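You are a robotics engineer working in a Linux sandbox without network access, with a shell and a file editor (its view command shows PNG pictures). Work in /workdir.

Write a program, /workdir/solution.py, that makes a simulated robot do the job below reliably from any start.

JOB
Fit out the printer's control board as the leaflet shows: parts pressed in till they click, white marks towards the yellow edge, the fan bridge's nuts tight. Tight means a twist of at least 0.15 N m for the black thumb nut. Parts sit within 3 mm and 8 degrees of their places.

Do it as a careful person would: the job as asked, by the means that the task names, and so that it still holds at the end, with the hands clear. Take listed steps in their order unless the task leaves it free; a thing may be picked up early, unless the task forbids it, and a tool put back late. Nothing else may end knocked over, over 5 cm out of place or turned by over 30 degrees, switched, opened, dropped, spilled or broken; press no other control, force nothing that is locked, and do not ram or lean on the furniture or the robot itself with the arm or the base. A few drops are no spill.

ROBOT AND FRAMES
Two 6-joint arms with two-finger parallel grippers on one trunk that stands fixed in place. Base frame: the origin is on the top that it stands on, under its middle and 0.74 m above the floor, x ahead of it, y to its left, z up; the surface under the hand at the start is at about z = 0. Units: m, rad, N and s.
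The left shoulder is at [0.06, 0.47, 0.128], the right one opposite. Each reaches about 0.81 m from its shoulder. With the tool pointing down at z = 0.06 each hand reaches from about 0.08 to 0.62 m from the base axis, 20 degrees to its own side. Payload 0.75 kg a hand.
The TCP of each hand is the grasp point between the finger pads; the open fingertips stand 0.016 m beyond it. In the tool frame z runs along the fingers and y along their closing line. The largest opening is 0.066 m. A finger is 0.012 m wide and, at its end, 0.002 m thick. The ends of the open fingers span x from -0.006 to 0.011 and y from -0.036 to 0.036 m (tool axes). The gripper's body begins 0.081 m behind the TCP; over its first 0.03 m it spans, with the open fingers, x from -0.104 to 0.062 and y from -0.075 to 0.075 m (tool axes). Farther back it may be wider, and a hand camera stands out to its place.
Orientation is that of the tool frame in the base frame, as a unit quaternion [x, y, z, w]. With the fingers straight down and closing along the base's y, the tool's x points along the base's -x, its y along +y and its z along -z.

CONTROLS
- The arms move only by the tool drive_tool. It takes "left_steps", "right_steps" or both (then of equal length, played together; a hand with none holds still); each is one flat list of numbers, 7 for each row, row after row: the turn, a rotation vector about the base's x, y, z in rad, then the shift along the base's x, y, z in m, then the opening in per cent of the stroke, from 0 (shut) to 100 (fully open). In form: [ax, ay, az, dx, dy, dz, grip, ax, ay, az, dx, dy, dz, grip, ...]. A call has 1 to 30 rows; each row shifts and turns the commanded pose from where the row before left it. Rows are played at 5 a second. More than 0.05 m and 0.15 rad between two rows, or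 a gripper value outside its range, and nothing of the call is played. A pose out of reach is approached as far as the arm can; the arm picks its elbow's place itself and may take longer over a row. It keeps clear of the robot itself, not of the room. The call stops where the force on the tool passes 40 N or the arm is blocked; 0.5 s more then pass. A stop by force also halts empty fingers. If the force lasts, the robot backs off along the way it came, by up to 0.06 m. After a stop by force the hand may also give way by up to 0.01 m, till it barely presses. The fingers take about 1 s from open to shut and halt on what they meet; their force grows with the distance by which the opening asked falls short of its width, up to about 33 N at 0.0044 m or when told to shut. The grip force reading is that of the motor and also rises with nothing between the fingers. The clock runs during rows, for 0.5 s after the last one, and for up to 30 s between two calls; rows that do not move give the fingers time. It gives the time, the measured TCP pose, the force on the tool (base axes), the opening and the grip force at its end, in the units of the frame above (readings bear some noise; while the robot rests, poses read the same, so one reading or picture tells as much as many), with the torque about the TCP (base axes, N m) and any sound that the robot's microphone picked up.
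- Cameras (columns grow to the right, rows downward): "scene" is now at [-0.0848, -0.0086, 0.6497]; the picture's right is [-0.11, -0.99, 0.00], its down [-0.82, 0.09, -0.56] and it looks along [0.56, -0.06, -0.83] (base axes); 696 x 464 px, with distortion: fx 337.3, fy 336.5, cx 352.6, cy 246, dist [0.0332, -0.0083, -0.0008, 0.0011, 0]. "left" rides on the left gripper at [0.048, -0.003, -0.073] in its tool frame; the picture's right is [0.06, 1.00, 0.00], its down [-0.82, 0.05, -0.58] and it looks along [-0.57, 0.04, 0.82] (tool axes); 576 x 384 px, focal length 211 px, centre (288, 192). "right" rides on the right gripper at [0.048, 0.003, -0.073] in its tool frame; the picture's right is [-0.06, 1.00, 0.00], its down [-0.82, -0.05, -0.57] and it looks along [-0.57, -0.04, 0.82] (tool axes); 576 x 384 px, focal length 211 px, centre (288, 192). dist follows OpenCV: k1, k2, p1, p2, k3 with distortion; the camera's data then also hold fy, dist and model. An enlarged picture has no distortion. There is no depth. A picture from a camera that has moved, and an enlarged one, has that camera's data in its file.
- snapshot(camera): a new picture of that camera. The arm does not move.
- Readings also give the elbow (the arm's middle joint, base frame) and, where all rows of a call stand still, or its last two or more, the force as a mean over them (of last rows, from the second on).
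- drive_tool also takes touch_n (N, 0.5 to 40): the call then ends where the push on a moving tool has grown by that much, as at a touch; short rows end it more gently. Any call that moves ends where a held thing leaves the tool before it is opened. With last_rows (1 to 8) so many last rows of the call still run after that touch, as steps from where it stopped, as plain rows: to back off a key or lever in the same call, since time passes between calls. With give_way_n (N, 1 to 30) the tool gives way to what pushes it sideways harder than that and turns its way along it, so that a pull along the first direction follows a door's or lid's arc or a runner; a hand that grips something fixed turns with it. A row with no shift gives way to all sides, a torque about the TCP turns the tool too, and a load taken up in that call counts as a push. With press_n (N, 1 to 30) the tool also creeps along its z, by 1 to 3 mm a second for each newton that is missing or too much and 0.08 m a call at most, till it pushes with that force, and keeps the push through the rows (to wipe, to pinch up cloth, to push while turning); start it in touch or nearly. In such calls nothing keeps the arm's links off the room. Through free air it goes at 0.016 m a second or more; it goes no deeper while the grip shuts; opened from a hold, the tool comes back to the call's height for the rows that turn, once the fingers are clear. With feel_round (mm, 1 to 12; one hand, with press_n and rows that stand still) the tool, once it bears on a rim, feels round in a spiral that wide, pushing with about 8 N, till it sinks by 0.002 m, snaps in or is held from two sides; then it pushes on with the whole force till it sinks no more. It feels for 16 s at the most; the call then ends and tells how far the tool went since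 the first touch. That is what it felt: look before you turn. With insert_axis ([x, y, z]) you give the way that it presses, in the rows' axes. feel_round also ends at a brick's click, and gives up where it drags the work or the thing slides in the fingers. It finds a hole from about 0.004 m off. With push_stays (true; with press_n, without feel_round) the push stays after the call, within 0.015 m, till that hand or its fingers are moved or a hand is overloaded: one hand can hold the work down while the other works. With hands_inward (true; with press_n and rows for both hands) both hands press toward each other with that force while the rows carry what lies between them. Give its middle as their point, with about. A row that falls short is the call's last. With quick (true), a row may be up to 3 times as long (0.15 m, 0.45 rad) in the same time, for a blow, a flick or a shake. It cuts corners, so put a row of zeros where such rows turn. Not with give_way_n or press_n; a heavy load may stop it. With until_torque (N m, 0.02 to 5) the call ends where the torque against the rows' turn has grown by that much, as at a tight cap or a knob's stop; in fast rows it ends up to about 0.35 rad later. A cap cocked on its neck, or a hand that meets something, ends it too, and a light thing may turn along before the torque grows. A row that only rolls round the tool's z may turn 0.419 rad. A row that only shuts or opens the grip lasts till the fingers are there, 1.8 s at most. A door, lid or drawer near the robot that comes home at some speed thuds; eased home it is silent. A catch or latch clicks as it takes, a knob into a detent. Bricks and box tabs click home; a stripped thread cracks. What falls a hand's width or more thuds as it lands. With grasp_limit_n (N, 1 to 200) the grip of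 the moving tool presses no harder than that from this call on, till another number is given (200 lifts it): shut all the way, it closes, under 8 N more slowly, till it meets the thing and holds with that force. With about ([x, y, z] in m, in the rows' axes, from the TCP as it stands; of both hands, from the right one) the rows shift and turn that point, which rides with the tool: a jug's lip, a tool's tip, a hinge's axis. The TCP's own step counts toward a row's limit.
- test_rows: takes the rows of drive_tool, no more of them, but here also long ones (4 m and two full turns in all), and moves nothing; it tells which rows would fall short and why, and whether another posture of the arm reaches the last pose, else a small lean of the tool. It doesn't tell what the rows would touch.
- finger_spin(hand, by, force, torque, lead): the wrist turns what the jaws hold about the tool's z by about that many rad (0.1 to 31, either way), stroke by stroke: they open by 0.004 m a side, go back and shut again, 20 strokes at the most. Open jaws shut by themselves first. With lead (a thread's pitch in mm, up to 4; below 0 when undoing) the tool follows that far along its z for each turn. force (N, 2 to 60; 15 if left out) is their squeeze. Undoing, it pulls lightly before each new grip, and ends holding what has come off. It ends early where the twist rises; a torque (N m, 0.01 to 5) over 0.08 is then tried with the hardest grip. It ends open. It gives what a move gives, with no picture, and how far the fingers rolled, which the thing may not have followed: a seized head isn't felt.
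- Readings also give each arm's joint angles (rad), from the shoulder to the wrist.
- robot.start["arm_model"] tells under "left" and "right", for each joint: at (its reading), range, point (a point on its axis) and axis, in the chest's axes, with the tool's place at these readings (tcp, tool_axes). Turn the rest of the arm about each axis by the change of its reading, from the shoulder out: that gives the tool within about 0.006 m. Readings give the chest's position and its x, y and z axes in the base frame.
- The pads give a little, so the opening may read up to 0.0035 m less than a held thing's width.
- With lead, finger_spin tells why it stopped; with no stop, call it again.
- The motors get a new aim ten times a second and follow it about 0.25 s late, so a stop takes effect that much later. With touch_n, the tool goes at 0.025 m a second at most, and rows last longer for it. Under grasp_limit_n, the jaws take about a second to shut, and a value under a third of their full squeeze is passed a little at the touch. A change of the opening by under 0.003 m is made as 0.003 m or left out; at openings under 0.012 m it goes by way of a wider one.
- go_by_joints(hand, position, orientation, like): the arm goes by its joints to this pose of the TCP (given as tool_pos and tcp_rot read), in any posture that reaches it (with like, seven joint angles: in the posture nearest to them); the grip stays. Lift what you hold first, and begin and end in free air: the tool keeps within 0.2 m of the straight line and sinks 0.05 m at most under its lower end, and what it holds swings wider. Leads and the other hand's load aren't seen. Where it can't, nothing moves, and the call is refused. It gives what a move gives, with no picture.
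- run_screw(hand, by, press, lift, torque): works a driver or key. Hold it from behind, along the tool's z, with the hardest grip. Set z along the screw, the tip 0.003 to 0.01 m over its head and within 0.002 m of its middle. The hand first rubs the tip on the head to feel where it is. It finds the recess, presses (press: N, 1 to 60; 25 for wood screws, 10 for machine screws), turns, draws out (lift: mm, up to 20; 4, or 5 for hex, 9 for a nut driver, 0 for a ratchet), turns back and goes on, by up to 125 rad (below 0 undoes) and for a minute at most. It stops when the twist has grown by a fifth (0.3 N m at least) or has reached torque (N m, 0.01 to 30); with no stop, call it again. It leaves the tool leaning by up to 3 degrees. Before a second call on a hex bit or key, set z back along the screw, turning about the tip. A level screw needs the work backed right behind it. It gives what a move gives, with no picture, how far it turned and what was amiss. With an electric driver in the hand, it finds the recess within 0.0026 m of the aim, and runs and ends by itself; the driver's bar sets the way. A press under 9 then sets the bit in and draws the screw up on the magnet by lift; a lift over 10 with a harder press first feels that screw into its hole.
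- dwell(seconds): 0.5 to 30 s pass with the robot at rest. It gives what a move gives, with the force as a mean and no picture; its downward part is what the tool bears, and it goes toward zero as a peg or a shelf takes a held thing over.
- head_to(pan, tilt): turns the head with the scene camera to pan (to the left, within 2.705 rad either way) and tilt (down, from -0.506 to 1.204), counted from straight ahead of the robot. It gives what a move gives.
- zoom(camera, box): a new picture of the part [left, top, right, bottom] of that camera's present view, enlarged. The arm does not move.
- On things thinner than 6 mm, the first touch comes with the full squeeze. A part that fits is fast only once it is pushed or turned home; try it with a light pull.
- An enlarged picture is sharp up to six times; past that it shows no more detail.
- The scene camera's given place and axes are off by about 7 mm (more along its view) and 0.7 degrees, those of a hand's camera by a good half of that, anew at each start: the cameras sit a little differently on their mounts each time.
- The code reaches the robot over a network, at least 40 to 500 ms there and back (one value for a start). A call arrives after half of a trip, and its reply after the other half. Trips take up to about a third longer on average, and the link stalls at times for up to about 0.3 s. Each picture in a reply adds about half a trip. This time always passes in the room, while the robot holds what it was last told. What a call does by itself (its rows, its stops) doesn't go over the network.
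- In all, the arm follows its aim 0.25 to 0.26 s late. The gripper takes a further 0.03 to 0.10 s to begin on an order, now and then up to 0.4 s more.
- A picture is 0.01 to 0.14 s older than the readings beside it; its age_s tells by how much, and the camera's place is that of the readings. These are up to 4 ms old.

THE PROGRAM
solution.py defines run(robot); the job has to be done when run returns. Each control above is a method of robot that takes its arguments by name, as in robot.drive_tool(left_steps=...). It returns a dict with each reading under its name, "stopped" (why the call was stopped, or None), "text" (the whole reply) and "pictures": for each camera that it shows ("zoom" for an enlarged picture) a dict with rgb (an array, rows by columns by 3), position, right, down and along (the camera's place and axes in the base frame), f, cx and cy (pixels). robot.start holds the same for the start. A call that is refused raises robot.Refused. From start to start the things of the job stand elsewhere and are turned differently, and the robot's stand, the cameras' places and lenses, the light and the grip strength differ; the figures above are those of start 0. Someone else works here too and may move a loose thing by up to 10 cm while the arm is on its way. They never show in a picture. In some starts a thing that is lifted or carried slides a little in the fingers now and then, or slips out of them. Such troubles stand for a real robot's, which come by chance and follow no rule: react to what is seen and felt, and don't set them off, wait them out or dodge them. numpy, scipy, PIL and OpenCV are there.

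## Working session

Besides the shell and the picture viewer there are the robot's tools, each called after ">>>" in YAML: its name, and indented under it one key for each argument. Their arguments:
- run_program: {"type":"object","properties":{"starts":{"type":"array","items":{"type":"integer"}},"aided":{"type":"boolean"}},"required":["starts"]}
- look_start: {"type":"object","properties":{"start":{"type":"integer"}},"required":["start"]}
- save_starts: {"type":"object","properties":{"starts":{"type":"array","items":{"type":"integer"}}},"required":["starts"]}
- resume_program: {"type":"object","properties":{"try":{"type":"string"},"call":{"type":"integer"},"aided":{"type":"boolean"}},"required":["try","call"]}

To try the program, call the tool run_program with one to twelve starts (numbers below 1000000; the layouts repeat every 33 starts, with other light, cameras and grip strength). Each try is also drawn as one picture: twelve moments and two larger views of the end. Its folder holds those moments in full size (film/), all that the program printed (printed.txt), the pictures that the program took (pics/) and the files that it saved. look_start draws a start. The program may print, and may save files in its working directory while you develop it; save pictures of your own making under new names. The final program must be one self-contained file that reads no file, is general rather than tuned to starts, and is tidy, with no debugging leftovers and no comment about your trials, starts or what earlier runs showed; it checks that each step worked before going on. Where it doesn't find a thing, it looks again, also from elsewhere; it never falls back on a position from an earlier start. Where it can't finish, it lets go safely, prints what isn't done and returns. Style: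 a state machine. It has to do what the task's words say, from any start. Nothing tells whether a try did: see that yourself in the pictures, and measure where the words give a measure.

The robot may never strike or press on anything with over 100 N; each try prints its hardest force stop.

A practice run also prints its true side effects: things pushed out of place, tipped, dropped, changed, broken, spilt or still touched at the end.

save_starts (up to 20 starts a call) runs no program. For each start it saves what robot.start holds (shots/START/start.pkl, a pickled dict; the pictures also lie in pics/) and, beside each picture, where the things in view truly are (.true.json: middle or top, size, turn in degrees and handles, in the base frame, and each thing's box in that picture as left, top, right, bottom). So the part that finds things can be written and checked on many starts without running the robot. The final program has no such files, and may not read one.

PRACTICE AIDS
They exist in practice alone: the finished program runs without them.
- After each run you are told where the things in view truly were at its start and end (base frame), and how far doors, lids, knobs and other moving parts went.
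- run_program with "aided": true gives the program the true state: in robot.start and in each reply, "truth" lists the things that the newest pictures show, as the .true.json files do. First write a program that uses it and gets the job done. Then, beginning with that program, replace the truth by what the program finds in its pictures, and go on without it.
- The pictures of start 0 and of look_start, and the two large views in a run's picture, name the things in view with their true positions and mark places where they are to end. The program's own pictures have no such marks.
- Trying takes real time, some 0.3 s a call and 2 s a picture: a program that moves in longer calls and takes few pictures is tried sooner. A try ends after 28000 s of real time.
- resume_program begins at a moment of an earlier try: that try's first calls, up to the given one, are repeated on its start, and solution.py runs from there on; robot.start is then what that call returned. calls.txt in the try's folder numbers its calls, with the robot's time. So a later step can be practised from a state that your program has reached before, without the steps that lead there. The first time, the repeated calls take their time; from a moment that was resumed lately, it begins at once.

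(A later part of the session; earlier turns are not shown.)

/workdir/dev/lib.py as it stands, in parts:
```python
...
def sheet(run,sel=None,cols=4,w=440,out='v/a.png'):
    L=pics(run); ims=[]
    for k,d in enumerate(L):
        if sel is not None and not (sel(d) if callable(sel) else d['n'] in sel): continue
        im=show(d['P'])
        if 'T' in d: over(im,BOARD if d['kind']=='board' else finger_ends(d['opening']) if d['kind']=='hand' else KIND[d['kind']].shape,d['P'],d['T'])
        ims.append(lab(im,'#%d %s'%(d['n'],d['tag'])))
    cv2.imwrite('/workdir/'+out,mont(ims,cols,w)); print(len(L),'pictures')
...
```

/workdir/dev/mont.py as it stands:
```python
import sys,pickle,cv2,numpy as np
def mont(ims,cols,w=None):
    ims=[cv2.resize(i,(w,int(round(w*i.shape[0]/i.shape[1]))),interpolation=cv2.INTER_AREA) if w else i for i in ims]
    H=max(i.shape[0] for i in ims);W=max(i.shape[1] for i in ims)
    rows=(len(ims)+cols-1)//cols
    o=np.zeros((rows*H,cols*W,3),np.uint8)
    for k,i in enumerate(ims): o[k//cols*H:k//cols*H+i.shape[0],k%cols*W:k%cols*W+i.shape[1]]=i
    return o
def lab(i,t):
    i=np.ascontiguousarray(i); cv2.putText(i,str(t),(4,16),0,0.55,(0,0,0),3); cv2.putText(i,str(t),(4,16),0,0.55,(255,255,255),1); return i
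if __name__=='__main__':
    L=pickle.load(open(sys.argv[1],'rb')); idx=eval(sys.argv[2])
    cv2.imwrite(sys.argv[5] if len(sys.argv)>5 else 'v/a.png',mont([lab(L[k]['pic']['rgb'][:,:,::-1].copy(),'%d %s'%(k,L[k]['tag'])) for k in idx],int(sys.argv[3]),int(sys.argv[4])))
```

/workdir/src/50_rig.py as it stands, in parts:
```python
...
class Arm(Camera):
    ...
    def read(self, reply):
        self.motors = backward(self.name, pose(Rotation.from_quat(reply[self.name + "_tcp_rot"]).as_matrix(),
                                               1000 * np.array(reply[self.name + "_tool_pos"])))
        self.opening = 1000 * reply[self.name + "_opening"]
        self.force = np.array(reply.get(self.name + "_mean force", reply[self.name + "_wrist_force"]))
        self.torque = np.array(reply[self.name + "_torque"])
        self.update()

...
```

```bash
cd /workdir && cat src/70_survey.py src/75_finder.py
```

```text
# ---------------------------------------------------------------------------------------------
# Looking at the bench
# ---------------------------------------------------------------------------------------------

MAT_COLOUR = np.array([0.64, 0.71, 0.77])
BOARD_JITTER = np.array([0, 0, 1.2 * DEG, 1.5, 1.5, 0])  # by so much the board may seem to move from one look to the next


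def in_view(camera, things):
    """Shapes with poses in the base frame, as poses in a camera's frame."""
    return [(shape, inverse(camera.pose) @ place) for shape, place in things]


def around(point, reach):
    """Corners of a flat box about a point."""
    return point + reach * np.array(list(itertools.product((-1, 1), (-1, 1), (-0.6, 0.6))))


@dataclass(eq=False)
class Part:
    kind: Kind
    place: np.ndarray       # its pose in the base frame or, while it is held, in the tool's
    covariance: np.ndarray  # of that pose, in its own axes about its middle
    holder: Arm = None
    sure: float = 0.0       # evidence that it is this way round, and not flipped

    @property
    def pose(self):
        return self.place if self.holder is None else self.holder.tool @ self.place

    @pose.setter
    def pose(self, value):
        self.place = value if self.holder is None else inverse(self.holder.tool) @ value

    @property
    def middle(self):
        return carry(self.pose, self.kind.shape.middle)

    @property
    def swing(self):
        """Its move, in its own axes, when it swings by one rad between the fingers that hold it."""
        tool = inverse(self.place)
        move = np.r_[tool[:3, 1], np.cross(tool[:3, 1], self.kind.shape.middle - carry(tool, TIP - 3 * Z))]
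        return move * (self.holder is not None)

    def loosen(self, angle, distance):
        """Allows for its having moved by so much."""
        self.covariance = self.covariance + doubt(angle, distance) ** 2

    def flip(self):
        axes = twice(self.kind.flip)
        self.place, self.covariance, self.sure = self.place @ self.kind.flip, axes.T @ self.covariance @ axes, -self.sure

    def pinch(self, arm, place):
        """An arm has taken it; the fingers have centred it and turned it into their line."""
        kept = twice(place).T @ np.diag([0, 1, 0, 1, 0, 1]) @ twice(place)
        self.place, self.covariance, self.holder, arm.load = place, kept @ self.covariance @ kept.T, arm, self
        self.loosen(2 * DEG, 0.5)


class Bench:
    """What is known of the board and of the parts about it."""

    def __init__(self, robot):
        self.rig = Rig(robot)
        self.room = Room(self.rig)
        self.calibration = None
        self.mat = self.leaflet = None  # their poses; the mat's frame is the board's where that first stood
        self.parts = []     # loose and held parts that have been recognised
        self.fitted = []    # kinds, with their poses in the board's frame
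        self.spots = []     # patches that have not been looked at closely

    @property
    def board(self):
        return self.calibration.board

    @property
    def looks(self):
        """The board's model; the bridge counts as a part of it once it is fitted."""
        return BRIDGED_BOARD if any(kind is BRIDGE for kind, _ in self.fitted) else BOARD

    def mounted(self):
        """The fitted parts, as shapes with poses."""
        return [(kind.body, self.board @ seat) for kind, seat in self.fitted]

    def covers(self, camera, subject=None, astray=np.eye(4)):
        """What may hide a part from a camera or, with no part given, the board. The other hand may be `astray`."""
        things = [(shape, place if arm is camera else astray @ place) for arm in self.rig.arms for shape, place in arm.fingers()]
        things += [(shape, place) for shape, place in self.mounted() if subject is not None or shape is not BRIDGE.body]
        things += [(PALM, arm.tool) for arm in self.rig.arms if arm is not camera]
        things += [(part.kind.body, part.pose) for part in self.parts if part is not subject and part.holder is not None]
        if subject is not None and self.calibration is not None:
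            things += [(BOARD_BODY, self.board @ shift(-1.5 * Z)), (HOLDERS, self.mat)]
        return in_view(camera, things)

    def floors(self):
        return [(TABLE, self.mat @ shift(-BOARD_HEIGHT * Z)), (MAT, self.mat)]

    def afloat(self, kind, place, floors=None):
        """How far a part at this pose would be from what it could rest on; below zero it would sink in."""
        corners = carry(place, kind.shape.hull)
        floors = floors or self.floors() + [(BOARD_BODY, self.board)] + self.mounted()
        return float(min(shape.distance(carry(inverse(T), corners)).min() for shape, T in floors))

    def park(self, arm):
        if np.abs(arm.joints - arm.home).max() > 0.1:
            self.room.travel(arm, arm.home)

    def make_way(self, arm):
        """Takes the other arm out of this one's way."""
        self.park(self.rig.other(arm))

    def balance(self, camera, picture):
        """Sets a camera's white from the mat beside the board."""
        spots = np.array([(x, side * y, 8 - BOARD_HEIGHT) for x in range(-130, 131, 20) for y in range(150, 351, 20) for side in (-1, 1)])
        spots = carry(inverse(picture.camera) @ self.board, spots)
        u, v = picture.project(spots[picture.shows(spots)]).astype(int).T
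        colours = cv2.blur(picture.rgb, (3, 3))[v, u]
        colours = colours[colours.sum(1) >= np.percentile(colours.sum(1), 50)] if len(colours) > 30 else []
        if len(colours):
            camera.white = camera.white * np.median(colours, 0) / MAT_COLOUR

    def spot_board(self):
        """Finds the board with the scene camera, among the green patches in view."""
        scene = self.rig.scene
        overview = scene.snapshot()
        green = (colour_maps(overview.rgb)[COLOURS.index("board")] > 0.5).astype("u1")
        _, _, stats, middles = cv2.connectedComponentsWithStats(cv2.morphologyEx(green, cv2.MORPH_CLOSE, np.ones((5, 5))))
        yellow = cv2.dilate(colour_maps(overview.rgb)[COLOURS.index("gold")], np.ones((5, 5)))
        patches = [(np.sum(yellow[top:top + height + 5, left:left + width] > 0.5) / area, middle)
                   for (left, top, width, height, area), middle in zip(stats[1:], middles[1:]) if area > 800]
        for (_, middle), angle in itertools.product(sorted(patches, key=lambda patch: -patch[0])[:4], (0, -8 * DEG, 8 * DEG)):
            guess = pose(spin(2, angle), on_plane(overview, middle, BOARD_HEIGHT))
            picture = scene.close_up(carry(guess, BOARD.hull * 1.25))
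            fit = Matcher(picture, BOARD, None).track(inverse(scene.pose) @ guess, doubt(0.04, 10), tries=5, enough=0.5)
            if fit.edges > 0.4:
                seen = scene.pose @ fit.pose
                return overview, fit, pose(spin(2, np.arctan2(seen[1, 0], seen[0, 0])), (*seen[:2, 3], BOARD_HEIGHT))
        raise Trouble("the board is not in view")

    def find_board(self):
        overview, fit, self.mat = self.spot_board()
        self.calibration = Calibration(self.rig, self.mat)
        self.calibration.see_board(self.rig.scene, fit, BOARD.middle)
        self.balance(self.rig.scene, overview)
        self.find_leaflet()

    def follow_board(self):
        """Looks whether the board has been shifted, and where to."""
        for arm in self.rig.arms:
            self.park(arm)
        scene = self.rig.scene
        picture, expected = scene.close_up(carry(self.board, BOARD.hull * 1.5)), inverse(scene.pose) @ self.board

        def fit_near(T, reach):
            hidden = [(kind.body, T @ seat) for kind, seat in self.fitted if kind is not BRIDGE]
            return Matcher(picture, self.looks, None, hidden).track(T, np.diag([0.004, 0.004, reach / 150, reach, reach, 2]), tries=4, enough=0.5)

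        fit = max((fit_near(fit_near(expected, reach).pose, 1.5) for reach in (3, 8, 14, 20)), key=lambda fit: fit.score)
        if fit.edges < 0.35:
            raise Trouble("the board is not in view")
        step = gap(self.board, scene.pose @ fit.pose) * (0, 0, 1, 1, 1, 0)
        if norm(step[3:]) > 2 or abs(step[2]) > 2 * DEG:
            self.calibration.board = nudge(step, self.board[:3, 3]) @ self.board
            self.calibration.allow_board_shift(20)
            self.calibration.see_board(scene, fit, BOARD.middle)
            self.room.furnish(self.board, self.mat, self.leaflet)

    def note_board(self, seen, pivot):
        """Follows the board where the work on it has shifted it a little."""
        step = gap(self.board, seen, pivot) * (0, 0, 1, 1, 1, 0)
        step -= np.clip(step, -BOARD_JITTER, BOARD_JITTER) * 0.5
        if norm(step[3:]) > 1.2 or abs(step[2]) > 0.25 * DEG:
            self.calibration.board = nudge(step, carry(self.board, pivot)) @ self.board
            self.room.furnish(self.board, self.mat, self.leaflet)

    def find_leaflet(self):
        """Finds the foot of the leaflet, which stands behind the board."""
        picture = self.rig.scene.snapshot()
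        grid = np.stack(np.meshgrid(np.arange(150.0, 330, 2), np.arange(-500.0, 500, 2), [-BOARD_HEIGHT]), -1)[:, :, 0]
        pixels = picture.project(carry(inverse(picture.camera) @ self.board, grid)).astype("f")
        _, saturation, value = cv2.split(cv2.cvtColor(cv2.remap(picture.rgb, pixels, None, cv2.INTER_LINEAR), cv2.COLOR_RGB2HSV))
        white = cv2.morphologyEx(((saturation < 0.14) & (value > 0.6)).astype("u1"), cv2.MORPH_OPEN, np.ones((3, 3)))
        count, labels, stats, _ = cv2.connectedComponentsWithStats(white)
        if count < 2 or stats[1:, 4].max() < 2000:
            raise Trouble("the leaflet is not in view")
        sheet = grid[labels == 1 + stats[1:, 4].argmax()]
        foot = np.percentile(sheet[:, 0], 1)
        across = sheet[sheet[:, 0] < foot + 25, 1]
        self.leaflet = self.board @ shift((foot - 2, (across.min() + across.max()) / 2, -BOARD_HEIGHT))
        self.room.furnish(self.board, self.mat, self.leaflet)

    def see_board(self, arm):
        """Fits the board to a picture and learns from it. Says whether it was made out."""
        picture, spread = arm.close_up(carry(self.board, BOARD.hull * 1.15)), 1.5 * self.calibration.spread(arm, BOARD.middle)
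        fit = Matcher(picture, BOARD, None, self.covers(arm)).track(inverse(arm.pose) @ self.board, spread, tries=5, enough=0.68)
        if fit.edges < 0.54 or fit.seen < 1500:
            return False
        if self.calibration.surprise(arm, fit, BOARD.middle) > 7:
            raise Trouble(f"the views of the {arm.name} camera do not agree")
        self.calibration.see_board(arm, fit, BOARD.middle)
        self.room.furnish(self.board, self.mat, self.leaflet)
        return True

    def see_fingers(self, arm):
        """Learns from the fingertips where the hand's camera sits."""
        tips, expected = finger_ends(arm.opening), inverse(arm.mount)
        picture = arm.close_up(carry(arm.tool, [(x, y * (arm.opening / 2 + 18), z) for x, z in ((16, 20), (-10, -5)) for y in (-1, 1)]))
        fit = Matcher(picture, tips, carry(expected, TIP)).track(expected, doubt(0.008, 2.5), TIP, tries=4, enough=0.4)
        if fit.edges > 0.25:
            self.calibration.see_fingers(arm, fit)

    def viewpoints(self, arm, target, distances, count=600):
        """Random postures in which the hand's camera sees a point just above its fingers."""
        up, bearing = np.arcsin(RANDOM.uniform(np.sin(38 * DEG), 1, count)), RANDOM.uniform(-np.pi, np.pi, count)
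        eyes = shift(target) @ np.tile(np.eye(4), (count, 1, 1))
        eyes[:, :3, :3] = spin(2, bearing) @ spin(1, np.pi / 2 + up) @ spin(2, RANDOM.uniform(-np.pi, np.pi, count))
        eyes[:, :3, 3] -= eyes[:, :3, 2] * RANDOM.uniform(*distances, (count, 1))
        tools = eyes @ pose(spin(0, -24 * DEG)) @ inverse(arm.mount)
        postures = backward(arm.name, tools)
        postures = postures[(leeway(postures) > 0.1) & (postures[:, 2] > 0.5) & (postures[:, 4] > 0.65)]
        postures = postures[self.room.clearance(arm, postures) > 25]
        eyes, blocked = (forward(arm.name, postures) @ arm.mount)[:, :3, 3], np.zeros(len(postures))
        for shape, place in ((BOARD_BODY, self.board), (LEAFLET, self.leaflet), (BASES, np.eye(4))):
            for start in carry(inverse(place), around(target, np.array([10, 10, 0]))[::2]):
                if shape.distance(start) > 0:
                    blocked += shape.cast(start, carry(inverse(place), eyes) - start)[0] < 1
        return postures[blocked <= blocked.min(initial=np.inf)]

    def calibrate(self, arm):
        """Looks at the board from several postures, first from afar, to learn how the arm truly stands."""
        arm.grip, seen = FULL_OPENING, 0
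        for attempt in range(12):
            postures = self.viewpoints(arm, carry(self.board, 10 * Z), (170 if seen else 270, 420))
            postures = postures[np.argsort(np.abs(postures - arm.joints).max(1))[:60]]
            merit = [self.calibration.gain(arm, joints) - 0.5 * np.abs(joints - arm.joints).max() for joints in postures]
            self.room.travel(arm, postures[np.argmax(merit)])
            if attempt == 0:
                self.balance(arm, arm.snapshot())
            seen += self.see_board(arm)
            if seen == 6:
                self.park(arm)
                for opening in (60, 22):
                    self.rig.set_grip(arm, opening)
                    self.see_fingers(arm)
                self.mat = self.board
                return
        raise Trouble(f"the {arm.name} camera does not find the board")

    def watch(self, camera, part, angle, distance, picture=None, astray=np.eye(4)):
        """Looks at a part that may have moved by so much, and brings its pose up to date.

        Returns the share of its edges that were seen; nought, if it was not made out."""
        shape = part.kind.shape
        if picture is None:
            picture = camera.close_up(around(part.middle, shape.radius + 2 * distance))
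        expected = inverse(camera.pose) @ part.pose
        matcher = Matcher(picture, shape, carry(expected, shape.middle), self.covers(camera, part, astray), 8 + 2 * distance)
        swing = part.swing * min(0.15, 4 / shape.radius)
        fit = matcher.track(expected, doubt(angle, distance))
        spread = np.linalg.cholesky(doubt(angle, distance) ** 2 + np.outer(swing, swing) / 2)
        for share, enough in ((1, 0.7), (2.2, 0.58)):
            if part.holder is not None and fit.edges < enough:
                swung = max((matcher.track(expected @ nudge(side * share * swing, shape.middle), spread, tries=1) for side in (-1, 1)),
                            key=lambda other: other.score)
                fit = swung if swung.score > fit.score + 15 * share else fit
        for ribs in (-12 * DEG, 12 * DEG) if part.kind is NUT and fit.edges < 0.58 else ():
            turned = matcher.track(fit.pose @ pose(spin(2, ribs)), doubt(0.04, 1.0), tries=1)
            if turned.score > fit.score + 15:
                fit, expected = turned, expected @ pose(spin(2, gap(np.eye(4), inverse(expected) @ turned.pose)[2]))
        if part.kind.flip is not None and part.sure < 150 and fit.fair:
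            flipped = matcher.track(fit.pose @ part.kind.flip, doubt(0.03, 0.7), tries=1)
            part.sure += fit.score - flipped.score
            if part.sure < 0:
                part.flip()
                fit, expected = flipped, expected @ part.kind.flip
        if not fit.fair:
            return 0.0
        still = fit.weighed(expected, part.covariance + doubt(0.2 * angle, 0.2 * distance) ** 2, shape.middle)
        moved = max((fit.weighed(expected, part.covariance + doubt(share * angle, share * distance) ** 2 + np.outer(swing, swing), shape.middle)
                     for share in (0.3, 2.0)), key=lambda outcome: outcome[2])
        if moved[2] > still[2] + 2:
            seen, part.covariance, _ = moved
        elif camera is part.holder:  # a look from the same side tells nothing new of the distance
            seen, part.covariance, _ = fit.weighed(expected, part.covariance + doubt(0.2 * angle, 0.2 * distance) ** 2, shape.middle, 0.04)
        else:
            seen, part.covariance, _ = still
        part.pose = camera.pose @ seen
        return fit.edges

    def ground(self, part):
        """Draws a loose part's pose towards what it rests on."""
        height, up = self.afloat(part.kind, part.pose, self.floors()), np.r_[0, 0, 0, part.pose[2, :3]]
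        variance = up @ part.covariance @ up + 1.0
        if height ** 2 < 9 * variance:
            gain = part.covariance @ up / variance
            part.place = part.place @ nudge(-gain * height, part.kind.shape.middle)
            part.covariance = part.covariance - np.outer(gain, gain) * variance

    def compare_hands(self, part, taker):
        """Sees the other hand's fingers beside a held part, and gives the part the pose that it has for that hand.

        Returns that correction."""
        giver, tips, spread = part.holder, finger_ends(taker.opening), doubt(0.012, 2.0)
        picture = giver.close_up(np.vstack([carry(taker.tool, (tips.hull + tips.hull.clip((-2, -99, 16), (8, 99, 16))) / 2),
                                            around(part.middle, part.kind.shape.radius)]))
        self.watch(giver, part, 0.05, 1.0, picture)
        seen, covariance = inverse(giver.pose) @ taker.tool, spread ** 2
        hidden = in_view(giver, giver.fingers() + [(part.kind.body, part.pose)])
        fit = Matcher(picture, tips, carry(seen, TIP), hidden).track(seen, spread, TIP, enough=0.45)
        if fit.edges > 0.33:
            seen, covariance, _ = fit.weighed(seen, covariance, TIP, 0.02)
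        held = inverse(giver.pose @ seen) @ part.pose
        carried = twice(held).T @ lever(carry(held, part.kind.shape.middle) - TIP)
        part.pose, part.covariance = taker.tool @ held, part.covariance + carried @ covariance @ carried.T
        part.loosen(0.5 * DEG, 0.3)
        return taker.tool @ inverse(giver.pose @ seen)
# ---------------------------------------------------------------------------------------------
# Finding parts
# ---------------------------------------------------------------------------------------------

KINDS = list(dict.fromkeys(kind for kind, _ in PLAN))


def usual_area(kind):
    """About how much of its own colour a part shows."""
    if kind is BRIDGE:
        return 1500.0
    size = kind.body.solids[0][0].max(0) - kind.body.solids[0][0].min(0)
    return max(250.0, 0.6 * float(size @ np.roll(size, 1)))


def sighted(kind, camera, fit):
    """A part that is known from this one fit."""
    seen, covariance, _ = fit.weighed(fit.pose, doubt(0.1, 5) ** 2, kind.shape.middle)
    return Part(kind, camera.pose @ seen, covariance + doubt(0.7 * DEG, 1.3) ** 2)


def agree(a, b):
    """Whether two sightings are of one part, lying the same way."""
    turns = [S @ F for S in a.kind.symmetry for F in (np.eye(4), a.kind.flip) if F is not None]
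    return a.kind is b.kind and norm(a.middle - b.middle) < 5 and min(angle_between(a.pose @ T, b.pose) for T in turns) < 10 * DEG


class Finder:
    """Seeks patches of colour with all cameras, and recognises them from close by."""

    def __init__(self, bench):
        self.bench, self.rig, self.room = bench, bench.rig, bench.room
        self.dismissed = []  # patches that were examined in vain, each with whether it was for the bridge

    def scan(self, camera, picture):
        """Brings the patches up to date from a picture."""
        bench = self.bench
        known = [(MAST, np.eye(4)), (BASES, np.eye(4)), (LEAFLET, bench.leaflet), (FITTINGS, bench.board)] + bench.mounted()
        known += [(part.kind.body, part.pose) for part in bench.parts if part.holder is not None]
        known += [thing for arm in self.rig.arms for thing in arm.fingers() + [(PALM, arm.tool)] * (arm is not camera)]
        for spot in find_spots(picture, known, bench.board, bench.mat):
            same = [old for old in bench.spots if old.colour == spot.colour and norm(old.at - spot.at) < 22]
            explained = any(part.kind.body.distance(carry(inverse(part.pose), spot.at)) < 12 for part in bench.parts)
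            if not explained and all(old.area < 1.5 * spot.area for old in same):
                bench.spots = [old for old in bench.spots if old not in same] + [spot]

    def survey(self):
        """Looks over the whole bench with the scene camera."""
        for arm in self.rig.arms:
            self.bench.park(arm)
        self.bench.spots = []
        for x, y in itertools.product((170, 450), (-460, -155, 155, 460)):
            self.scan(self.rig.scene, self.rig.scene.close_up(around((x, y, 10), (165, 175, 30))))

    def look_at(self, target, distances, slope=57 * DEG, earlier=()):
        """Brings a hand's camera to look at a point, from another side than earlier cameras. Returns that arm, or None."""
        for arm in sorted(self.rig.arms, key=lambda arm: norm(SHOULDERS[arm.name] - target)):
            if arm.load is not None:
                continue
            self.bench.make_way(arm)
            postures = self.bench.viewpoints(arm, target, distances, 2500)
            if len(postures):
                eyes = (forward(arm.name, postures) @ arm.mount)[:, :3, 3] - target
                cost = 0.5 * np.abs(postures - arm.joints).max(1) + ((np.arcsin(unit(eyes)[:, 2]) - slope) / (12 * DEG)) ** 2
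                cost += (np.linalg.norm(eyes, axis=1) - distances[0]) / 60
                for camera in earlier:
                    cost += 12 * np.maximum(0, unit(eyes) @ unit(camera[:3, 3] - target) - 0.7)
                arm.grip = FULL_OPENING
                self.room.travel(arm, postures[cost.argmin()])
                return arm
        return None

    def look_around(self, target):
        arm = self.look_at(target, (230, 300), 65 * DEG)
        if arm is not None:
            self.scan(arm, arm.snapshot())

    def examine(self, spot):
        """Looks closely at a patch, from several sides. Returns the part that it is, if any."""
        bench = self.bench
        bench.spots.remove(spot)
        wanted = [kind for kind in KINDS if kind.colour == spot.colour and kind is not BRIDGE
                  and sum(kind is k for k, _ in PLAN) > sum(kind is k for k, _ in bench.fitted)]
        at, cameras, guesses = spot.at, [], []
        for attempt in range(5):
            arm = self.look_at(at, (125, 220), earlier=cameras)
            if arm is None:
                break
            cameras.append(arm.pose)
            part, fit = self.identify(arm, wanted, at, guesses[-2:])
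            if part is not None:
                if any(agree(part, guess) for guess in guesses) or fit.edges > 0.7 and fit.colour > 0.6:
                    return part
                guesses, at = guesses + [part], np.r_[part.middle[:2], at[2]]
            elif attempt >= 2 * len(guesses) + (spot.area > 100 or spot.colour not in PATCH_SIZES):
                break
        return None

    def identify(self, arm, kinds, at, guesses):
        """The part of one of these kinds that the hand's camera shows near a point, if any, and its fit."""
        bench, size = self.bench, max(kind.shape.radius for kind in kinds)
        picture = arm.close_up(around(at, size + 18))
        near, area = patch_near(picture, kinds[0].colour, carry(inverse(arm.pose), at), size + 18)
        if area < 10:
            return None, None
        near = self.on_bench(picture, near, at[2])
        picture = arm.close_up(around(carry(arm.pose, near), size + 2))
        hidden = bench.covers(arm, kinds)
        fits = [(kind, locate(picture, kind, near, hidden)) for kind in kinds]
        fits += [(guess.kind, Matcher(picture, guess.kind.shape, near, hidden).track(inverse(arm.pose) @ guess.pose, doubt(0.08, 3)))
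                 for guess in guesses]
        for kind, fit in sorted(fits, key=lambda pair: -pair[1].score):
            middle = carry(arm.pose @ fit.pose, kind.shape.middle)
            if (fit.good and fit.score > 60 and fit.seen > 2.5 * kind.shape.radius and -12 < bench.afloat(kind, arm.pose @ fit.pose) < 8
                    and all(shape.distance(carry(inverse(place), middle)) > 1 for shape, place in bench.mounted())):
                return sighted(kind, arm, fit), fit
        return None, None

    def on_bench(self, picture, near, height):
        """Moves a point along its line of sight to the height at which a part's middle would be there."""
        at = on_plane(picture, picture.project(near), height)
        if height < 30:
            on_mat = MAT.distance(carry(inverse(self.bench.mat), (*at[:2], 4))) < 0
            at = on_plane(picture, picture.project(near), 18 if on_mat else 10)
        return carry(inverse(picture.camera), at)

    def note(self, part):
        bench, to_part = self.bench, inverse(part.pose)
        bench.parts = [old for old in bench.parts if norm(old.middle - part.middle) > 15] + [part]
        bench.spots = [spot for spot in bench.spots if part.kind.body.distance(carry(to_part, spot.at)) > 10]

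    def examine_bridge(self, spot):
        """Fits the bridge, in any direction, to a patch that may be one of its fans or both."""
        bench = self.bench
        arm = self.look_at(spot.at, (220, 280), 68 * DEG)
        if arm is None:
            return None
        picture = arm.close_up(around(spot.at, (150, 150, 20)))
        matcher, fits = Matcher(picture, BRIDGE.shape, None, bench.covers(arm, spot)), []
        heights = [spot.at[2]] + [BOARD_HEIGHT + 30, BOARD_HEIGHT + 48] * over_board(bench.board, spot.at)
        for height, angle, fan in itertools.product(heights, np.arange(0, np.pi, 12 * DEG), (-30, 0, 30)):
            middle = self.on_bench(picture, carry(inverse(arm.pose), spot.at), height)
            T = pose(arm.pose[:3, :3].T @ spin(2, angle), middle) @ shift((0, fan, -10))
            fits.append((matcher.cues.scorer(T, matcher.sight(T, 150, 200))(np.zeros((1, 6)), middle, 2.0)[0], T))
        fits = [matcher.track(T, doubt(0.07, 5)) for _, T in sorted(fits, key=lambda pair: -pair[0])[:4]]
        fit = max(fits, key=lambda fit: fit.score)
        return sighted(BRIDGE, arm, fit) if fit.good and fit.seen > 300 else None

    def looks(self, near):
        """Ever wider searches for patches."""
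        if near is not None:
            yield self.look_around(near)
        yield None
        for _ in range(2):
            yield self.survey()
            board = self.bench.board
            places = [carry(board, (x, y, 10 - BOARD_HEIGHT)) for x, y in ((125, 90), (125, -90), (0, 170), (0, -170))]
            places += [carry(board, 10 * Z)] + [np.array([x, side * y, 10.0]) for side in (-1, 1)
                                                for x, y in ((130, 120), (170, 330), (400, 330), (560, 330), (400, 570), (170, 620))]
            for place in places if near is None else sorted(places, key=lambda place: norm(place - near)):
                yield self.look_around(place)
            self.dismissed = []

    def find(self, kind, near=None):
        """A loose part of this kind, or None; `near` is where one was last seen."""
        bench = self.bench

        def known():
            return [part for part in bench.parts if part.kind is kind]

        def odds(spot):
            away = norm(spot.at - (bench.board[:3, 3] if near is None else near))
            clutter = over_board(bench.board, spot.at) and (near is None or kind.colour in ("green", "black"))
            return abs(np.log(spot.area / usual_area(kind))) + max(0.0, away - 450 * (near is None)) / 200 + 1.5 * clutter

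        def is_dismissed(spot):
            return any(bridge == (kind is BRIDGE) and old.colour == spot.colour and norm(old.at - spot.at) < 15 for old, bridge in self.dismissed)

        if known():
            return known()[0]
        for count, _ in enumerate(self.looks(near)):
            for _ in range(4):
                spots = [spot for spot in bench.spots if spot.colour == kind.colour and odds(spot) < 1.5 + 0.5 * count and not is_dismissed(spot)]
                if not spots:
                    break
                spot = min(spots, key=odds)
                self.dismissed.append((spot, kind is BRIDGE))
                part = self.examine_bridge(spot) if kind is BRIDGE else self.examine(spot)
                if part is not None:
                    self.dismissed.pop()
                    self.note(part)
                if known():
                    return known()[0]
        return None
```

```bash
cd /workdir && cat dev/lib.py dev/lg.sh; W=200 dev/lg.sh 039_start52 540 1210 | cut -c1-190 | head -150
```

```text
import sys,pickle,time,glob,json; sys.path.insert(0,'/workdir/dev')
for _f in sorted(glob.glob('/workdir/src/*.py')): exec(compile(open(_f).read(),_f,'exec'))
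from mont import mont,lab
np.set_printoptions(precision=2,suppress=True,linewidth=160)
def show(pic,scale=1,gamma=0.75): return cv2.resize((np.clip(pic.rgb[:,:,::-1]*0.85,0,1)**gamma*255).astype('u1'),None,fx=scale,fy=scale,interpolation=cv2.INTER_CUBIC)
def over(im,shape,pic,T,scale=1,colour=(255,255,0),size=10):
    s=shape.sight(inverse(T)[:3,3],np.array([[0,0,1.]]),1,None,3000); Pc=carry(T,s.edge)
    for u in (pic.project(Pc[Pc[:,2]>5])+.5)*scale-.5:
        if np.abs(u).max()<5000: cv2.circle(im,tuple(int(x) for x in np.round(u*16)),size,colour,-1,cv2.LINE_AA,4)
    return im
def draw(shape,pic,T,scale=1): return over(show(pic,scale),shape,pic,T,scale)
def tool_of(r,h): return pose(Rotation.from_quat(r[h+'_tcp_rot']).as_matrix(),1000*np.array(r[h+'_tool_pos']))
def stream(path):
    out=[]
    with open(path,'rb') as f:
        while True:
            try: out.append(pickle.load(f))
            except EOFError: return out
class Lazy(dict):
    def __missing__(self,k):
        if k!='P': raise KeyError(k)
        return Picture((self['rgb'] if 'rgb' in self else cv2.imdecode(self['jpg'],1)).astype('f')/np.asarray(self['white'],'f'),self['focal'],self['centre'],self['camera'])
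def pics(run):
    out=stream('/workdir/runs/%s/pics.pkl'%run)
    return [Lazy(d) for d in out]
KIND={k.name:k for v in list(globals().values()) for k in (v.values() if isinstance(v,dict) else v if isinstance(v,list) else [v]) if isinstance(k,Kind)}
def sheet(run,sel=None,cols=4,w=440,out='v/a.png'):
    L=pics(run); ims=[]
    for k,d in enumerate(L):
        if sel is not None and not (sel(d) if callable(sel) else d['n'] in sel): continue
        im=show(d['P'])
        if 'T' in d: over(im,BOARD if d['kind']=='board' else finger_ends(d['opening']) if d['kind']=='hand' else KIND[d['kind']].shape,d['P'],d['T'])
        ims.append(lab(im,'#%d %s'%(d['n'],d['tag'])))
    cv2.imwrite('/workdir/'+out,mont(ims,cols,w)); print(len(L),'pictures')
def state(path):
    known={}
    for k,v in list(globals().items()):
        if k.startswith('_'): continue
        for n,o in (v.items() if isinstance(v,dict) else enumerate(v) if isinstance(v,list) else [(None,v)]):
            if isinstance(o,(Kind,Shape)): known[(k,n)]=o
            if isinstance(o,Kind):
                for j,g in enumerate(o.grips): known[(k,n,j)]=g
        if isinstance(v,type): known[('class',k)]=v
    known['robot']=None
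    class Up(pickle.Unpickler):
        def persistent_load(self,k): return known[k]
    b,sag,clock,truth=Up(open('/workdir/runs/'+path,'rb')).load(); SAG[:]=sag
    return b
def rect(d,origin,u,v,half=13,s=14,gamma=0.6,T=None):
    P=d['P']; g=np.arange(-half*s,half*s)/s; pts=np.array(origin)+g[None,:,None]*np.array(u)+g[:,None,None]*np.array(v)
    px=P.project(carry(d['T'] if T is None else T,pts)).astype('f'); im=cv2.remap(show(P,gamma=gamma),px,None,cv2.INTER_CUBIC)
    for k in range(-half,half+1):
        c=(0,0,255) if k%5==0 else (255,255,0); L=10 if k%5==0 else 5; x=(k+half)*s
        cv2.line(im,(x,half*s-L),(x,half*s+L),c); cv2.line(im,(half*s-L,x),(half*s+L,x),c)
    return lab(im,'#%d'%d['n'])
_SHAPES={}
def hid(d):
    out=[]
    for s,p in d['hidden']:
        key=(len(s),round(float(sum(np.abs(c[0]).sum() for c in s)),2))
        if key not in _SHAPES: _SHAPES[key]=Shape(s,3)
        out.append((_SHAPES[key],p))
    return out
#!/bin/bash
# lg.sh RUN from to [pattern]
awk -v a=$2 -v b=$3 '{s=$0; sub(/^\[ */,"",s); t=s+0; if(t>=a&&t<=b) print}' /workdir/runs/$1/log.txt | grep -v -E "saved|survey|None stops so far" | grep -E "${4:-.}" | sed -E 's/ +/ /g; s/\[ /[/g; s/ \]/]/g; s/Spot\(colour=//; s/at=array//' | cut -c1-${W:-170}
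[540 #321] look around [340.51 -217.54 9.54]
[540 #321] examine 'gold', ([411.77, -137.6 , 10.]), area=132.0)
[548 #325] locate gold driver e 0.70 c 0.89 seen 119 score 268 [412.39 -140.73 20.46] tilt 178
[548 #325] locate yellow fuse e 0.58 c 0.77 seen 45 score 147 [411.1 -149.69 35.23] tilt 94
[552 #328] locate gold driver e 0.82 c 0.97 seen 163 score 439 [410.94 -140.73 19.49] tilt 178
[552 #328] locate yellow fuse e 0.47 c 0.79 seen 103 score 174 [415.68 -143.88 37.12] tilt 137
[552 #328] STATE pick gold driver cpu 27
[552 #328] first grasp right z [0. -0.26 0.97] y [1. 0. 0.] tip [0. 6.06 4.41] w 21.4 c 8.41 lean 17 slant -40
[559 #331] watch right gold driver OK e 0.59 c 0.82 seen 138 sure 58 turned 1.2 side 1.5 depth -0.9 (raw +0.4 1.1deg) sd 1.1
[559 #331] afloat 1.7 -> 0.9
[561 #332] settled True [0.06 0.39 0.37 -0.12 -1.09 2.25]
[566 #336] settled False [0.3 0.1 -0.11 -0.11 -0.3 -1.06]
[567 #337] grip right 0.0 -> 9.0
[569 #338] grip right 33.4 -> 33.0
[570 #339] TROUBLE the gold driver was missed
[570 #339] STATE recover gold driver cpu 27
[572 #341] STATE find gold driver cpu 27
[574 #343] look around [412.3 -140.1 10.]
[586 #354] look around [465.78 -137.96 9.18]
[589 #356] look around [340.51 -217.54 9.54]
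[589 #356] examine 'gold', ([411.04, -126.54, 10.]), area=75.0)
[595 #359] locate gold driver e 0.65 c 0.00 seen 22 score -26 [410.51 -128.67 9.12] tilt 91
[595 #359] locate yellow fuse e 0.00 c 0.00 seen 0 score 0 [402.45 -144.82 22.] tilt 113
[595 #359] examine 'gold', ([198.82, 260.58, 10.]), area=226.0)
[603 #363] locate gold driver e 0.22 c 0.74 seen 161 score -46 [184.06 241.29 6.52] tilt 141
[603 #363] locate yellow fuse e 0.62 c 0.89 seen 60 score 108 [182.62 245.92 17.62] tilt 54
[607 #366] locate gold driver e 0.25 c 0.39 seen 201 score -130 [211.67 248.27 -2.71] tilt 151
[607 #366] locate yellow fuse e 0.30 c 0.47 seen 44 score -16 [206.07 237.34 6.48] tilt 57
[607 #366] examine 'gold', ([488.46, -102.15, 10.]), area=32.0)
[616 #370] locate gold driver e 0.22 c 0.38 seen 174 score -167 [483.64 -115.05 19.51] tilt 148
[616 #370] locate yellow fuse e 0.20 c 0.55 seen 42 score -31 [473.02 -107.04 6.14] tilt 85
[621 #372] look around [341.17 -47.39 72.12]
[632 #375] look around [466.38 42.04 8.73]
[632 #375] examine 'gold', ([261.4, 347. , 10.]), area=44.0)
[636 #378] locate gold driver e 0.15 c 0.76 seen 208 score -128 [256.99 369.9 -3.68] tilt 157
[636 #378] locate yellow fuse e 0.28 c 0.86 seen 44 score -5 [259.97 360.23 4.9] tilt 113
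[636 #378] examine 'gold', ([287.66, 336.1 , 10.]), area=40.0)
[639 #381] locate gold driver e 0.29 c 0.63 seen 147 score -21 [341.94 340.93 8.99] tilt 51
[639 #381] locate yellow fuse e 0.47 c 0.82 seen 87 score 112 [327.02 335.95 24.52] tilt 82
[646 #384] look around [400. -330. 10.]
[646 #384] examine 'gold', ([250.28, 367.97, 10.]), area=36.0)
[652 #388] locate gold driver e 0.14 c 0.82 seen 232 score -131 [262.26 369.39 -2.45] tilt 121
[652 #388] locate yellow fuse e 0.56 c 0.91 seen 70 score 112 [258.69 381.15 16.19] tilt 15
[652 #388] examine 'gold', ([180.03, 472.78, 10.]), area=56.0)
[663 #393] look around [560. -330. 10.]
[671 #396] look around [341.65 122.46 8.7]
[678 #399] look around [130. -120. 10.]
[682 #401] look around [170. -330. 10.]
[689 #404] look around [130. 120. 10.]
[689 #404] examine 'gold', ([330.5 , 81.08, 10.]), area=66.0)
[692 #407] locate gold driver e 0.38 c 0.30 seen 158 score -78 [328.87 88.73 31.06] tilt 90
[692 #407] locate yellow fuse e 0.39 c 0.84 seen 49 score 40 [321.11 76.43 12.24] tilt 111
[692 #407] examine 'gold', ([176. , -254.63, 10.]), area=40.0)
[703 #412] look around [400. -570. 10.]
[710 #415] look around [400. 330. 10.]
[713 #417] look around [560. 330. 10.]
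[717 #419] look around [170. 330. 10.]
[723 #422] look around [170. -620. 10.]
[729 #425] look around [400. 570. 10.]
[732 #427] look around [170. 620. 10.]
[735 #436] examine 'gold', ([373.04, -225.78, 10.]), area=211.0)
[747 #440] examine 'gold', ([338.05, 333.8 , 10.]), area=245.0)
[756 #444] locate gold driver e 0.24 c 0.47 seen 248 score -127 [344.96 338.52 7.64] tilt 94
[756 #444] locate yellow fuse e 0.55 c 0.65 seen 59 score 73 [343.76 339.17 10.56] tilt 42
[761 #447] locate gold driver e 0.26 c 0.51 seen 232 score -84 [343.81 341.92 0.08] tilt 143
[761 #447] locate yellow fuse e 0.47 c 0.70 seen 67 score 77 [346.78 333.1 20.88] tilt 55
[766 #450] locate gold driver e 0.36 c 0.36 seen 247 score -102 [352.96 344.34 17.54] tilt 127
[766 #450] locate yellow fuse e 0.20 c 0.62 seen 39 score -39 [347.73 352.39 15.8] tilt 96
[771 #453] locate gold driver e 0.36 c 0.51 seen 279 score -32 [341.6 330. 20.91] tilt 111
[771 #453] locate yellow fuse e 0.40 c 0.65 seen 128 score -10 [342.45 328.02 19.76] tilt 98
[771 #453] examine 'gold', ([250.28, 367.97, 10.]), area=36.0)
[775 #456] locate gold driver e 0.26 c 0.61 seen 116 score -61 [253.39 365.61 5.7] tilt 29
[775 #456] locate yellow fuse e 0.59 c 0.78 seen 59 score 61 [253.46 363.37 15.71] tilt 42
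[783 #459] look around [465.78 -137.96 9.18]
[783 #459] examine 'gold', ([488.3 , -109.51, 10.]), area=37.0)
[786 #462] locate gold driver e 0.13 c 0.46 seen 226 score -186 [487.7 -112.15 2.65] tilt 140
[786 #462] locate yellow fuse e 0.23 c 0.57 seen 42 score -15 [488.73 -103.4 4.36] tilt 84
[786 #462] examine 'gold', ([462.68, -289.45, 10.]), area=33.0)
[791 #465] locate gold driver e 0.19 c 0.47 seen 160 score -110 [458.51 -285.39 25.19] tilt 160
[791 #465] locate yellow fuse e 0.25 c 0.56 seen 40 score -14 [467.39 -287.22 7.02] tilt 85
[794 #467] look around [340.51 -217.54 9.54]
[797 #469] look around [341.17 -47.39 72.12]
[797 #469] examine 'gold', ([203.8 , 246.59, 10.]), area=79.0)
[807 #473] locate gold driver e 0.25 c 0.40 seen 284 score -135 [201.71 228.84 9.94] tilt 173
[807 #473] locate yellow fuse e 0.28 c 0.64 seen 41 score 7 [200.78 239.54 28.88] tilt 125
[811 #475] look around [466.38 42.04 8.73]
[819 #478] look around [400. -330. 10.]
[822 #480] look around [560. -330. 10.]
[830 #483] look around [341.65 122.46 8.7]
[838 #486] look around [130. -120. 10.]
[842 #488] look around [170. -330. 10.]
[848 #491] look around [130. 120. 10.]
[848 #491] examine 'gold', ([330.86, 80.81, 10.]), area=78.0)
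[853 #494] locate gold driver e 0.21 c 0.23 seen 145 score -169 [328.56 86.83 23.67] tilt 96
[853 #494] locate yellow fuse e 0.40 c 0.74 seen 49 score 34 [321.25 83.12 13.61] tilt 39
[859 #497] look around [400. -570. 10.]
[865 #500] look around [400. 330. 10.]
[868 #502] look around [560. 330. 10.]
[871 #504] look around [170. 330. 10.]
[877 #507] look around [170. -620. 10.]
[882 #510] look around [400. 570. 10.]
[886 #512] look around [170. 620. 10.]
[886 #512] TROUBLE no gold driver is to be found
[886 #512] STATE recover gold driver cpu 56
[888 #514] STATE find gold driver cpu 56
[894 #517] look around [412.3 -140.1 10.]
[897 #526] examine 'gold', ([372.65, -225.8 , 10.]), area=204.0)
[911 #531] locate gold driver e 0.24 c 0.80 seen 127 score -45 [361.24 -220.59 27.9] tilt 32
[911 #531] locate yellow fuse e 0.47 c 0.92 seen 93 score 94 [361.81 -216.88 28.8] tilt 33
[918 #533] look around [465.78 -137.96 9.18]
[918 #533] examine 'gold', ([407.45, -127.69, 10.]), area=154.0)
[929 #537] locate gold driver e 0.66 c 0.95 seen 224 score 455 [409.57 -125.95 19.68] tilt 93
[929 #537] locate yellow fuse e 0.40 c 0.92 seen 114 score 243 [423.61 -135.95 45.18] tilt 91
[934 #540] locate gold driver e 0.61 c 0.47 seen 22 score 25 [404.25 -130.81 20.98] tilt 107
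[934 #540] locate yellow fuse e 0.59 c 0.84 seen 18 score 31 [406.76 -139.7 21.99] tilt 163
[937 #543] locate gold driver e 0.26 c 0.91 seen 51 score 43 [405.65 -136.27 31.21] tilt 138
[937 #543] locate yellow fuse e 0.52 c 0.93 seen 79 score 127 [414.86 -140.3 32.99] tilt 128
[937 #543] STATE pick gold driver cpu 61
[937 #543] first grasp right z [0.97 -0.26 0.] y [0. 0. -1.] tip [2.16 6.8 5.42] w 22.9 c 6.76 lean 16 slant 0
[945 #546] watch right gold driver BAD e 0.00 c 0.00 seen 0 sure 0 turned 0.0 side 0.0 depth 0.0 (raw +0.0 0.0deg) sd 2.3
[947 #547] TROUBLE the gold driver is not where it was
[947 #547] STATE recover gold driver cpu 62
[949 #549] STATE find gold driver cpu 62
[953 #551] look around [409.56 -125.6 73.]
[965 #562] look around [465.78 -137.96 9.18]
[965 #562] examine 'gold', ([485.66, -107.09, 10.]), area=40.0)
[968 #565] locate gold driver e 0.16 c 0.43 seen 197 score -148 [485.71 -101.45 1.09] tilt 129
[968 #565] locate yellow fuse e 0.24 c 0.56 seen 41 score -13 [485.78 -99.85 0.49] tilt 74
[968 #565] examine 'gold', ([339.85, 335.42, 10.]), area=384.0)
[976 #569] locate gold driver e 0.20 c 0.39 seen 177 score -158 [343.34 339.57 6.49] tilt 37
[976 #569] locate yellow fuse e 0.54 c 0.69 seen 61 score 88 [337.67 342.41 13.81] tilt 47
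[981 #572] locate gold driver e 0.28 c 0.57 seen 197 score -60 [344.56 336.73 12.37] tilt 51
[981 #572] locate yellow fuse e 0.44 c 0.76 seen 92 score 74 [342.31 335.89 18.21] tilt 71
[985 #575] locate gold driver e 0.38 c 0.20 seen 269 score -113 [350.58 343.48 17.05] tilt 151
[985 #575] locate yellow fuse e 0.32 c 0.53 seen 37 score -22 [344.3 349.63 8.62] tilt 108
[993 #578] locate gold driver e 0.25 c 0.35 seen 170 score -130 [338.85 330.44 7.8] tilt 103
[993 #578] locate yellow fuse e 0.49 c 0.53 seen 97 score 43 [332.83 339.51 24.84] tilt 120
[1000 #581] look around [341.17 -47.39 72.12]
[1000 #581] examine 'gold', ([200.39, 246.99, 10.]), area=107.0)
[1008 #585] locate gold driver e 0.27 c 0.80 seen 190 score -10 [185.14 244.34 12.97] tilt 136
[1008 #585] locate yellow fuse e 0.40 c 0.92 seen 80 score 67 [185.62 242.39 12.87] tilt 58
[1014 #588] locate gold driver e 0.31 c 0.35 seen 242 score -102 [193.94 234.34 8.76] tilt 140
[1014 #588] locate yellow fuse e 0.43 c 0.34 seen 39 score -16 [198. 241.77 8.21] tilt 65
[1014 #588] examine 'gold', ([258.22, 353.33, 10.]), area=132.0)
[1018 #591] locate gold driver e 0.16 c 0.21 seen 156 score -185 [246.65 355.49 2.04] tilt 113
[1018 #591] locate yellow fuse e 0.36 c 0.44 seen 42 score -12 [249.05 363.57 2.83] tilt 71
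[1023 #594] locate gold driver e 0.26 c 0.52 seen 290 score -136 [250.18 372.55 -6.53] tilt 171
[1023 #594] locate yellow fuse e 0.50 c 0.74 seen 38 score 24 [257.47 360.6 7.22] tilt 90
[1035 #598] look around [340.51 -217.54 9.54]
[1035 #598] examine 'gold', ([413.8 , -127.65, 10.]), area=95.0)
```

```bash
cd /workdir && W=200 dev/lg.sh 039_start52 1035 1210 | cut -c1-170 | grep -v -E "locate yellow" | head -70; cat > /tmp/a.py <<'E'
exec(open('/workdir/dev/lib.py').read())
sheet('039_start52',lambda d:d['n'] in (325,328,331,359,537,540,543,546) and 'yellow' not in d['tag'],4,400)
E
python3 /tmp/a.py
```

```text
[1035 #598] look around [340.51 -217.54 9.54]
[1035 #598] examine 'gold', ([413.8 , -127.65, 10.]), area=95.0)
[1038 #601] locate gold driver e 0.23 c 0.67 seen 27 score -12 [404.42 -134.31 28.21] tilt 86
[1047 #604] look around [466.38 42.04 8.73]
[1047 #604] examine 'gold', ([171.01, -254.23, 10.]), area=215.0)
[1061 #609] examine 'gold', ([283.79, 332.59, 10.]), area=48.0)
[1071 #613] locate gold driver e 0.29 c 0.47 seen 158 score -77 [337.24 344.75 7.16] tilt 141
[1077 #616] look around [400. -330. 10.]
[1077 #616] examine 'gold', ([469.64, -274.73, 10.]), area=48.0)
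[1080 #619] locate gold driver e 0.14 c 0.46 seen 168 score -140 [461.04 -283.47 18.97] tilt 155
[1083 #621] look around [560. -330. 10.]
[1091 #624] look around [341.65 122.46 8.7]
[1099 #627] look around [130. -120. 10.]
[1102 #629] look around [170. -330. 10.]
[1110 #632] look around [130. 120. 10.]
[1110 #632] examine 'gold', ([330.59, 81.25, 10.]), area=92.0)
[1114 #635] locate gold driver e 0.27 c 0.24 seen 146 score -134 [327.12 81.49 16.95] tilt 89
[1121 #638] look around [400. -570. 10.]
[1127 #641] look around [400. 330. 10.]
[1127 #641] examine 'gold', ([355.89, 324.81, 10.]), area=37.0)
[1129 #644] locate gold driver e 0.21 c 0.49 seen 163 score -98 [341.27 341. 5.82] tilt 122
[1133 #646] look around [560. 330. 10.]
[1136 #648] look around [170. 330. 10.]
[1142 #651] look around [170. -620. 10.]
[1148 #654] look around [400. 570. 10.]
[1151 #656] look around [170. 620. 10.]
[1154 #665] examine 'gold', ([372.2 , -225.52, 10.]), area=194.0)
[1164 #669] examine 'gold', ([337.85, 333.87, 10.]), area=236.0)
[1171 #673] locate gold driver e 0.15 c 0.38 seen 171 score -198 [343.03 333.05 15.] tilt 51
[1176 #676] locate gold driver e 0.35 c 0.26 seen 309 score -118 [340.78 342.83 9.16] tilt 107
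[1176 #676] examine 'gold', ([252.43, 356.87, 10.]), area=54.0)
[1188 #681] look around [465.78 -137.96 9.18]
[1188 #681] examine 'gold', ([409.12, -126.06, 10.]), area=144.0)
[1194 #684] locate gold driver e 0.30 c 0.89 seen 65 score 48 [405.77 -138.06 32.46] tilt 137
[1203 #688] locate gold driver e 0.85 c 0.97 seen 235 score 661 [408.28 -125.2 18.59] tilt 94
[1203 #688] STATE pick gold driver cpu 85
[1203 #688] TROUBLE the gold driver cannot be taken as it seems to lie
[1203 #688] STATE give_up gold driver cpu 85
[1203 #688] STATE finish gold driver cpu 85
218 pictures
```

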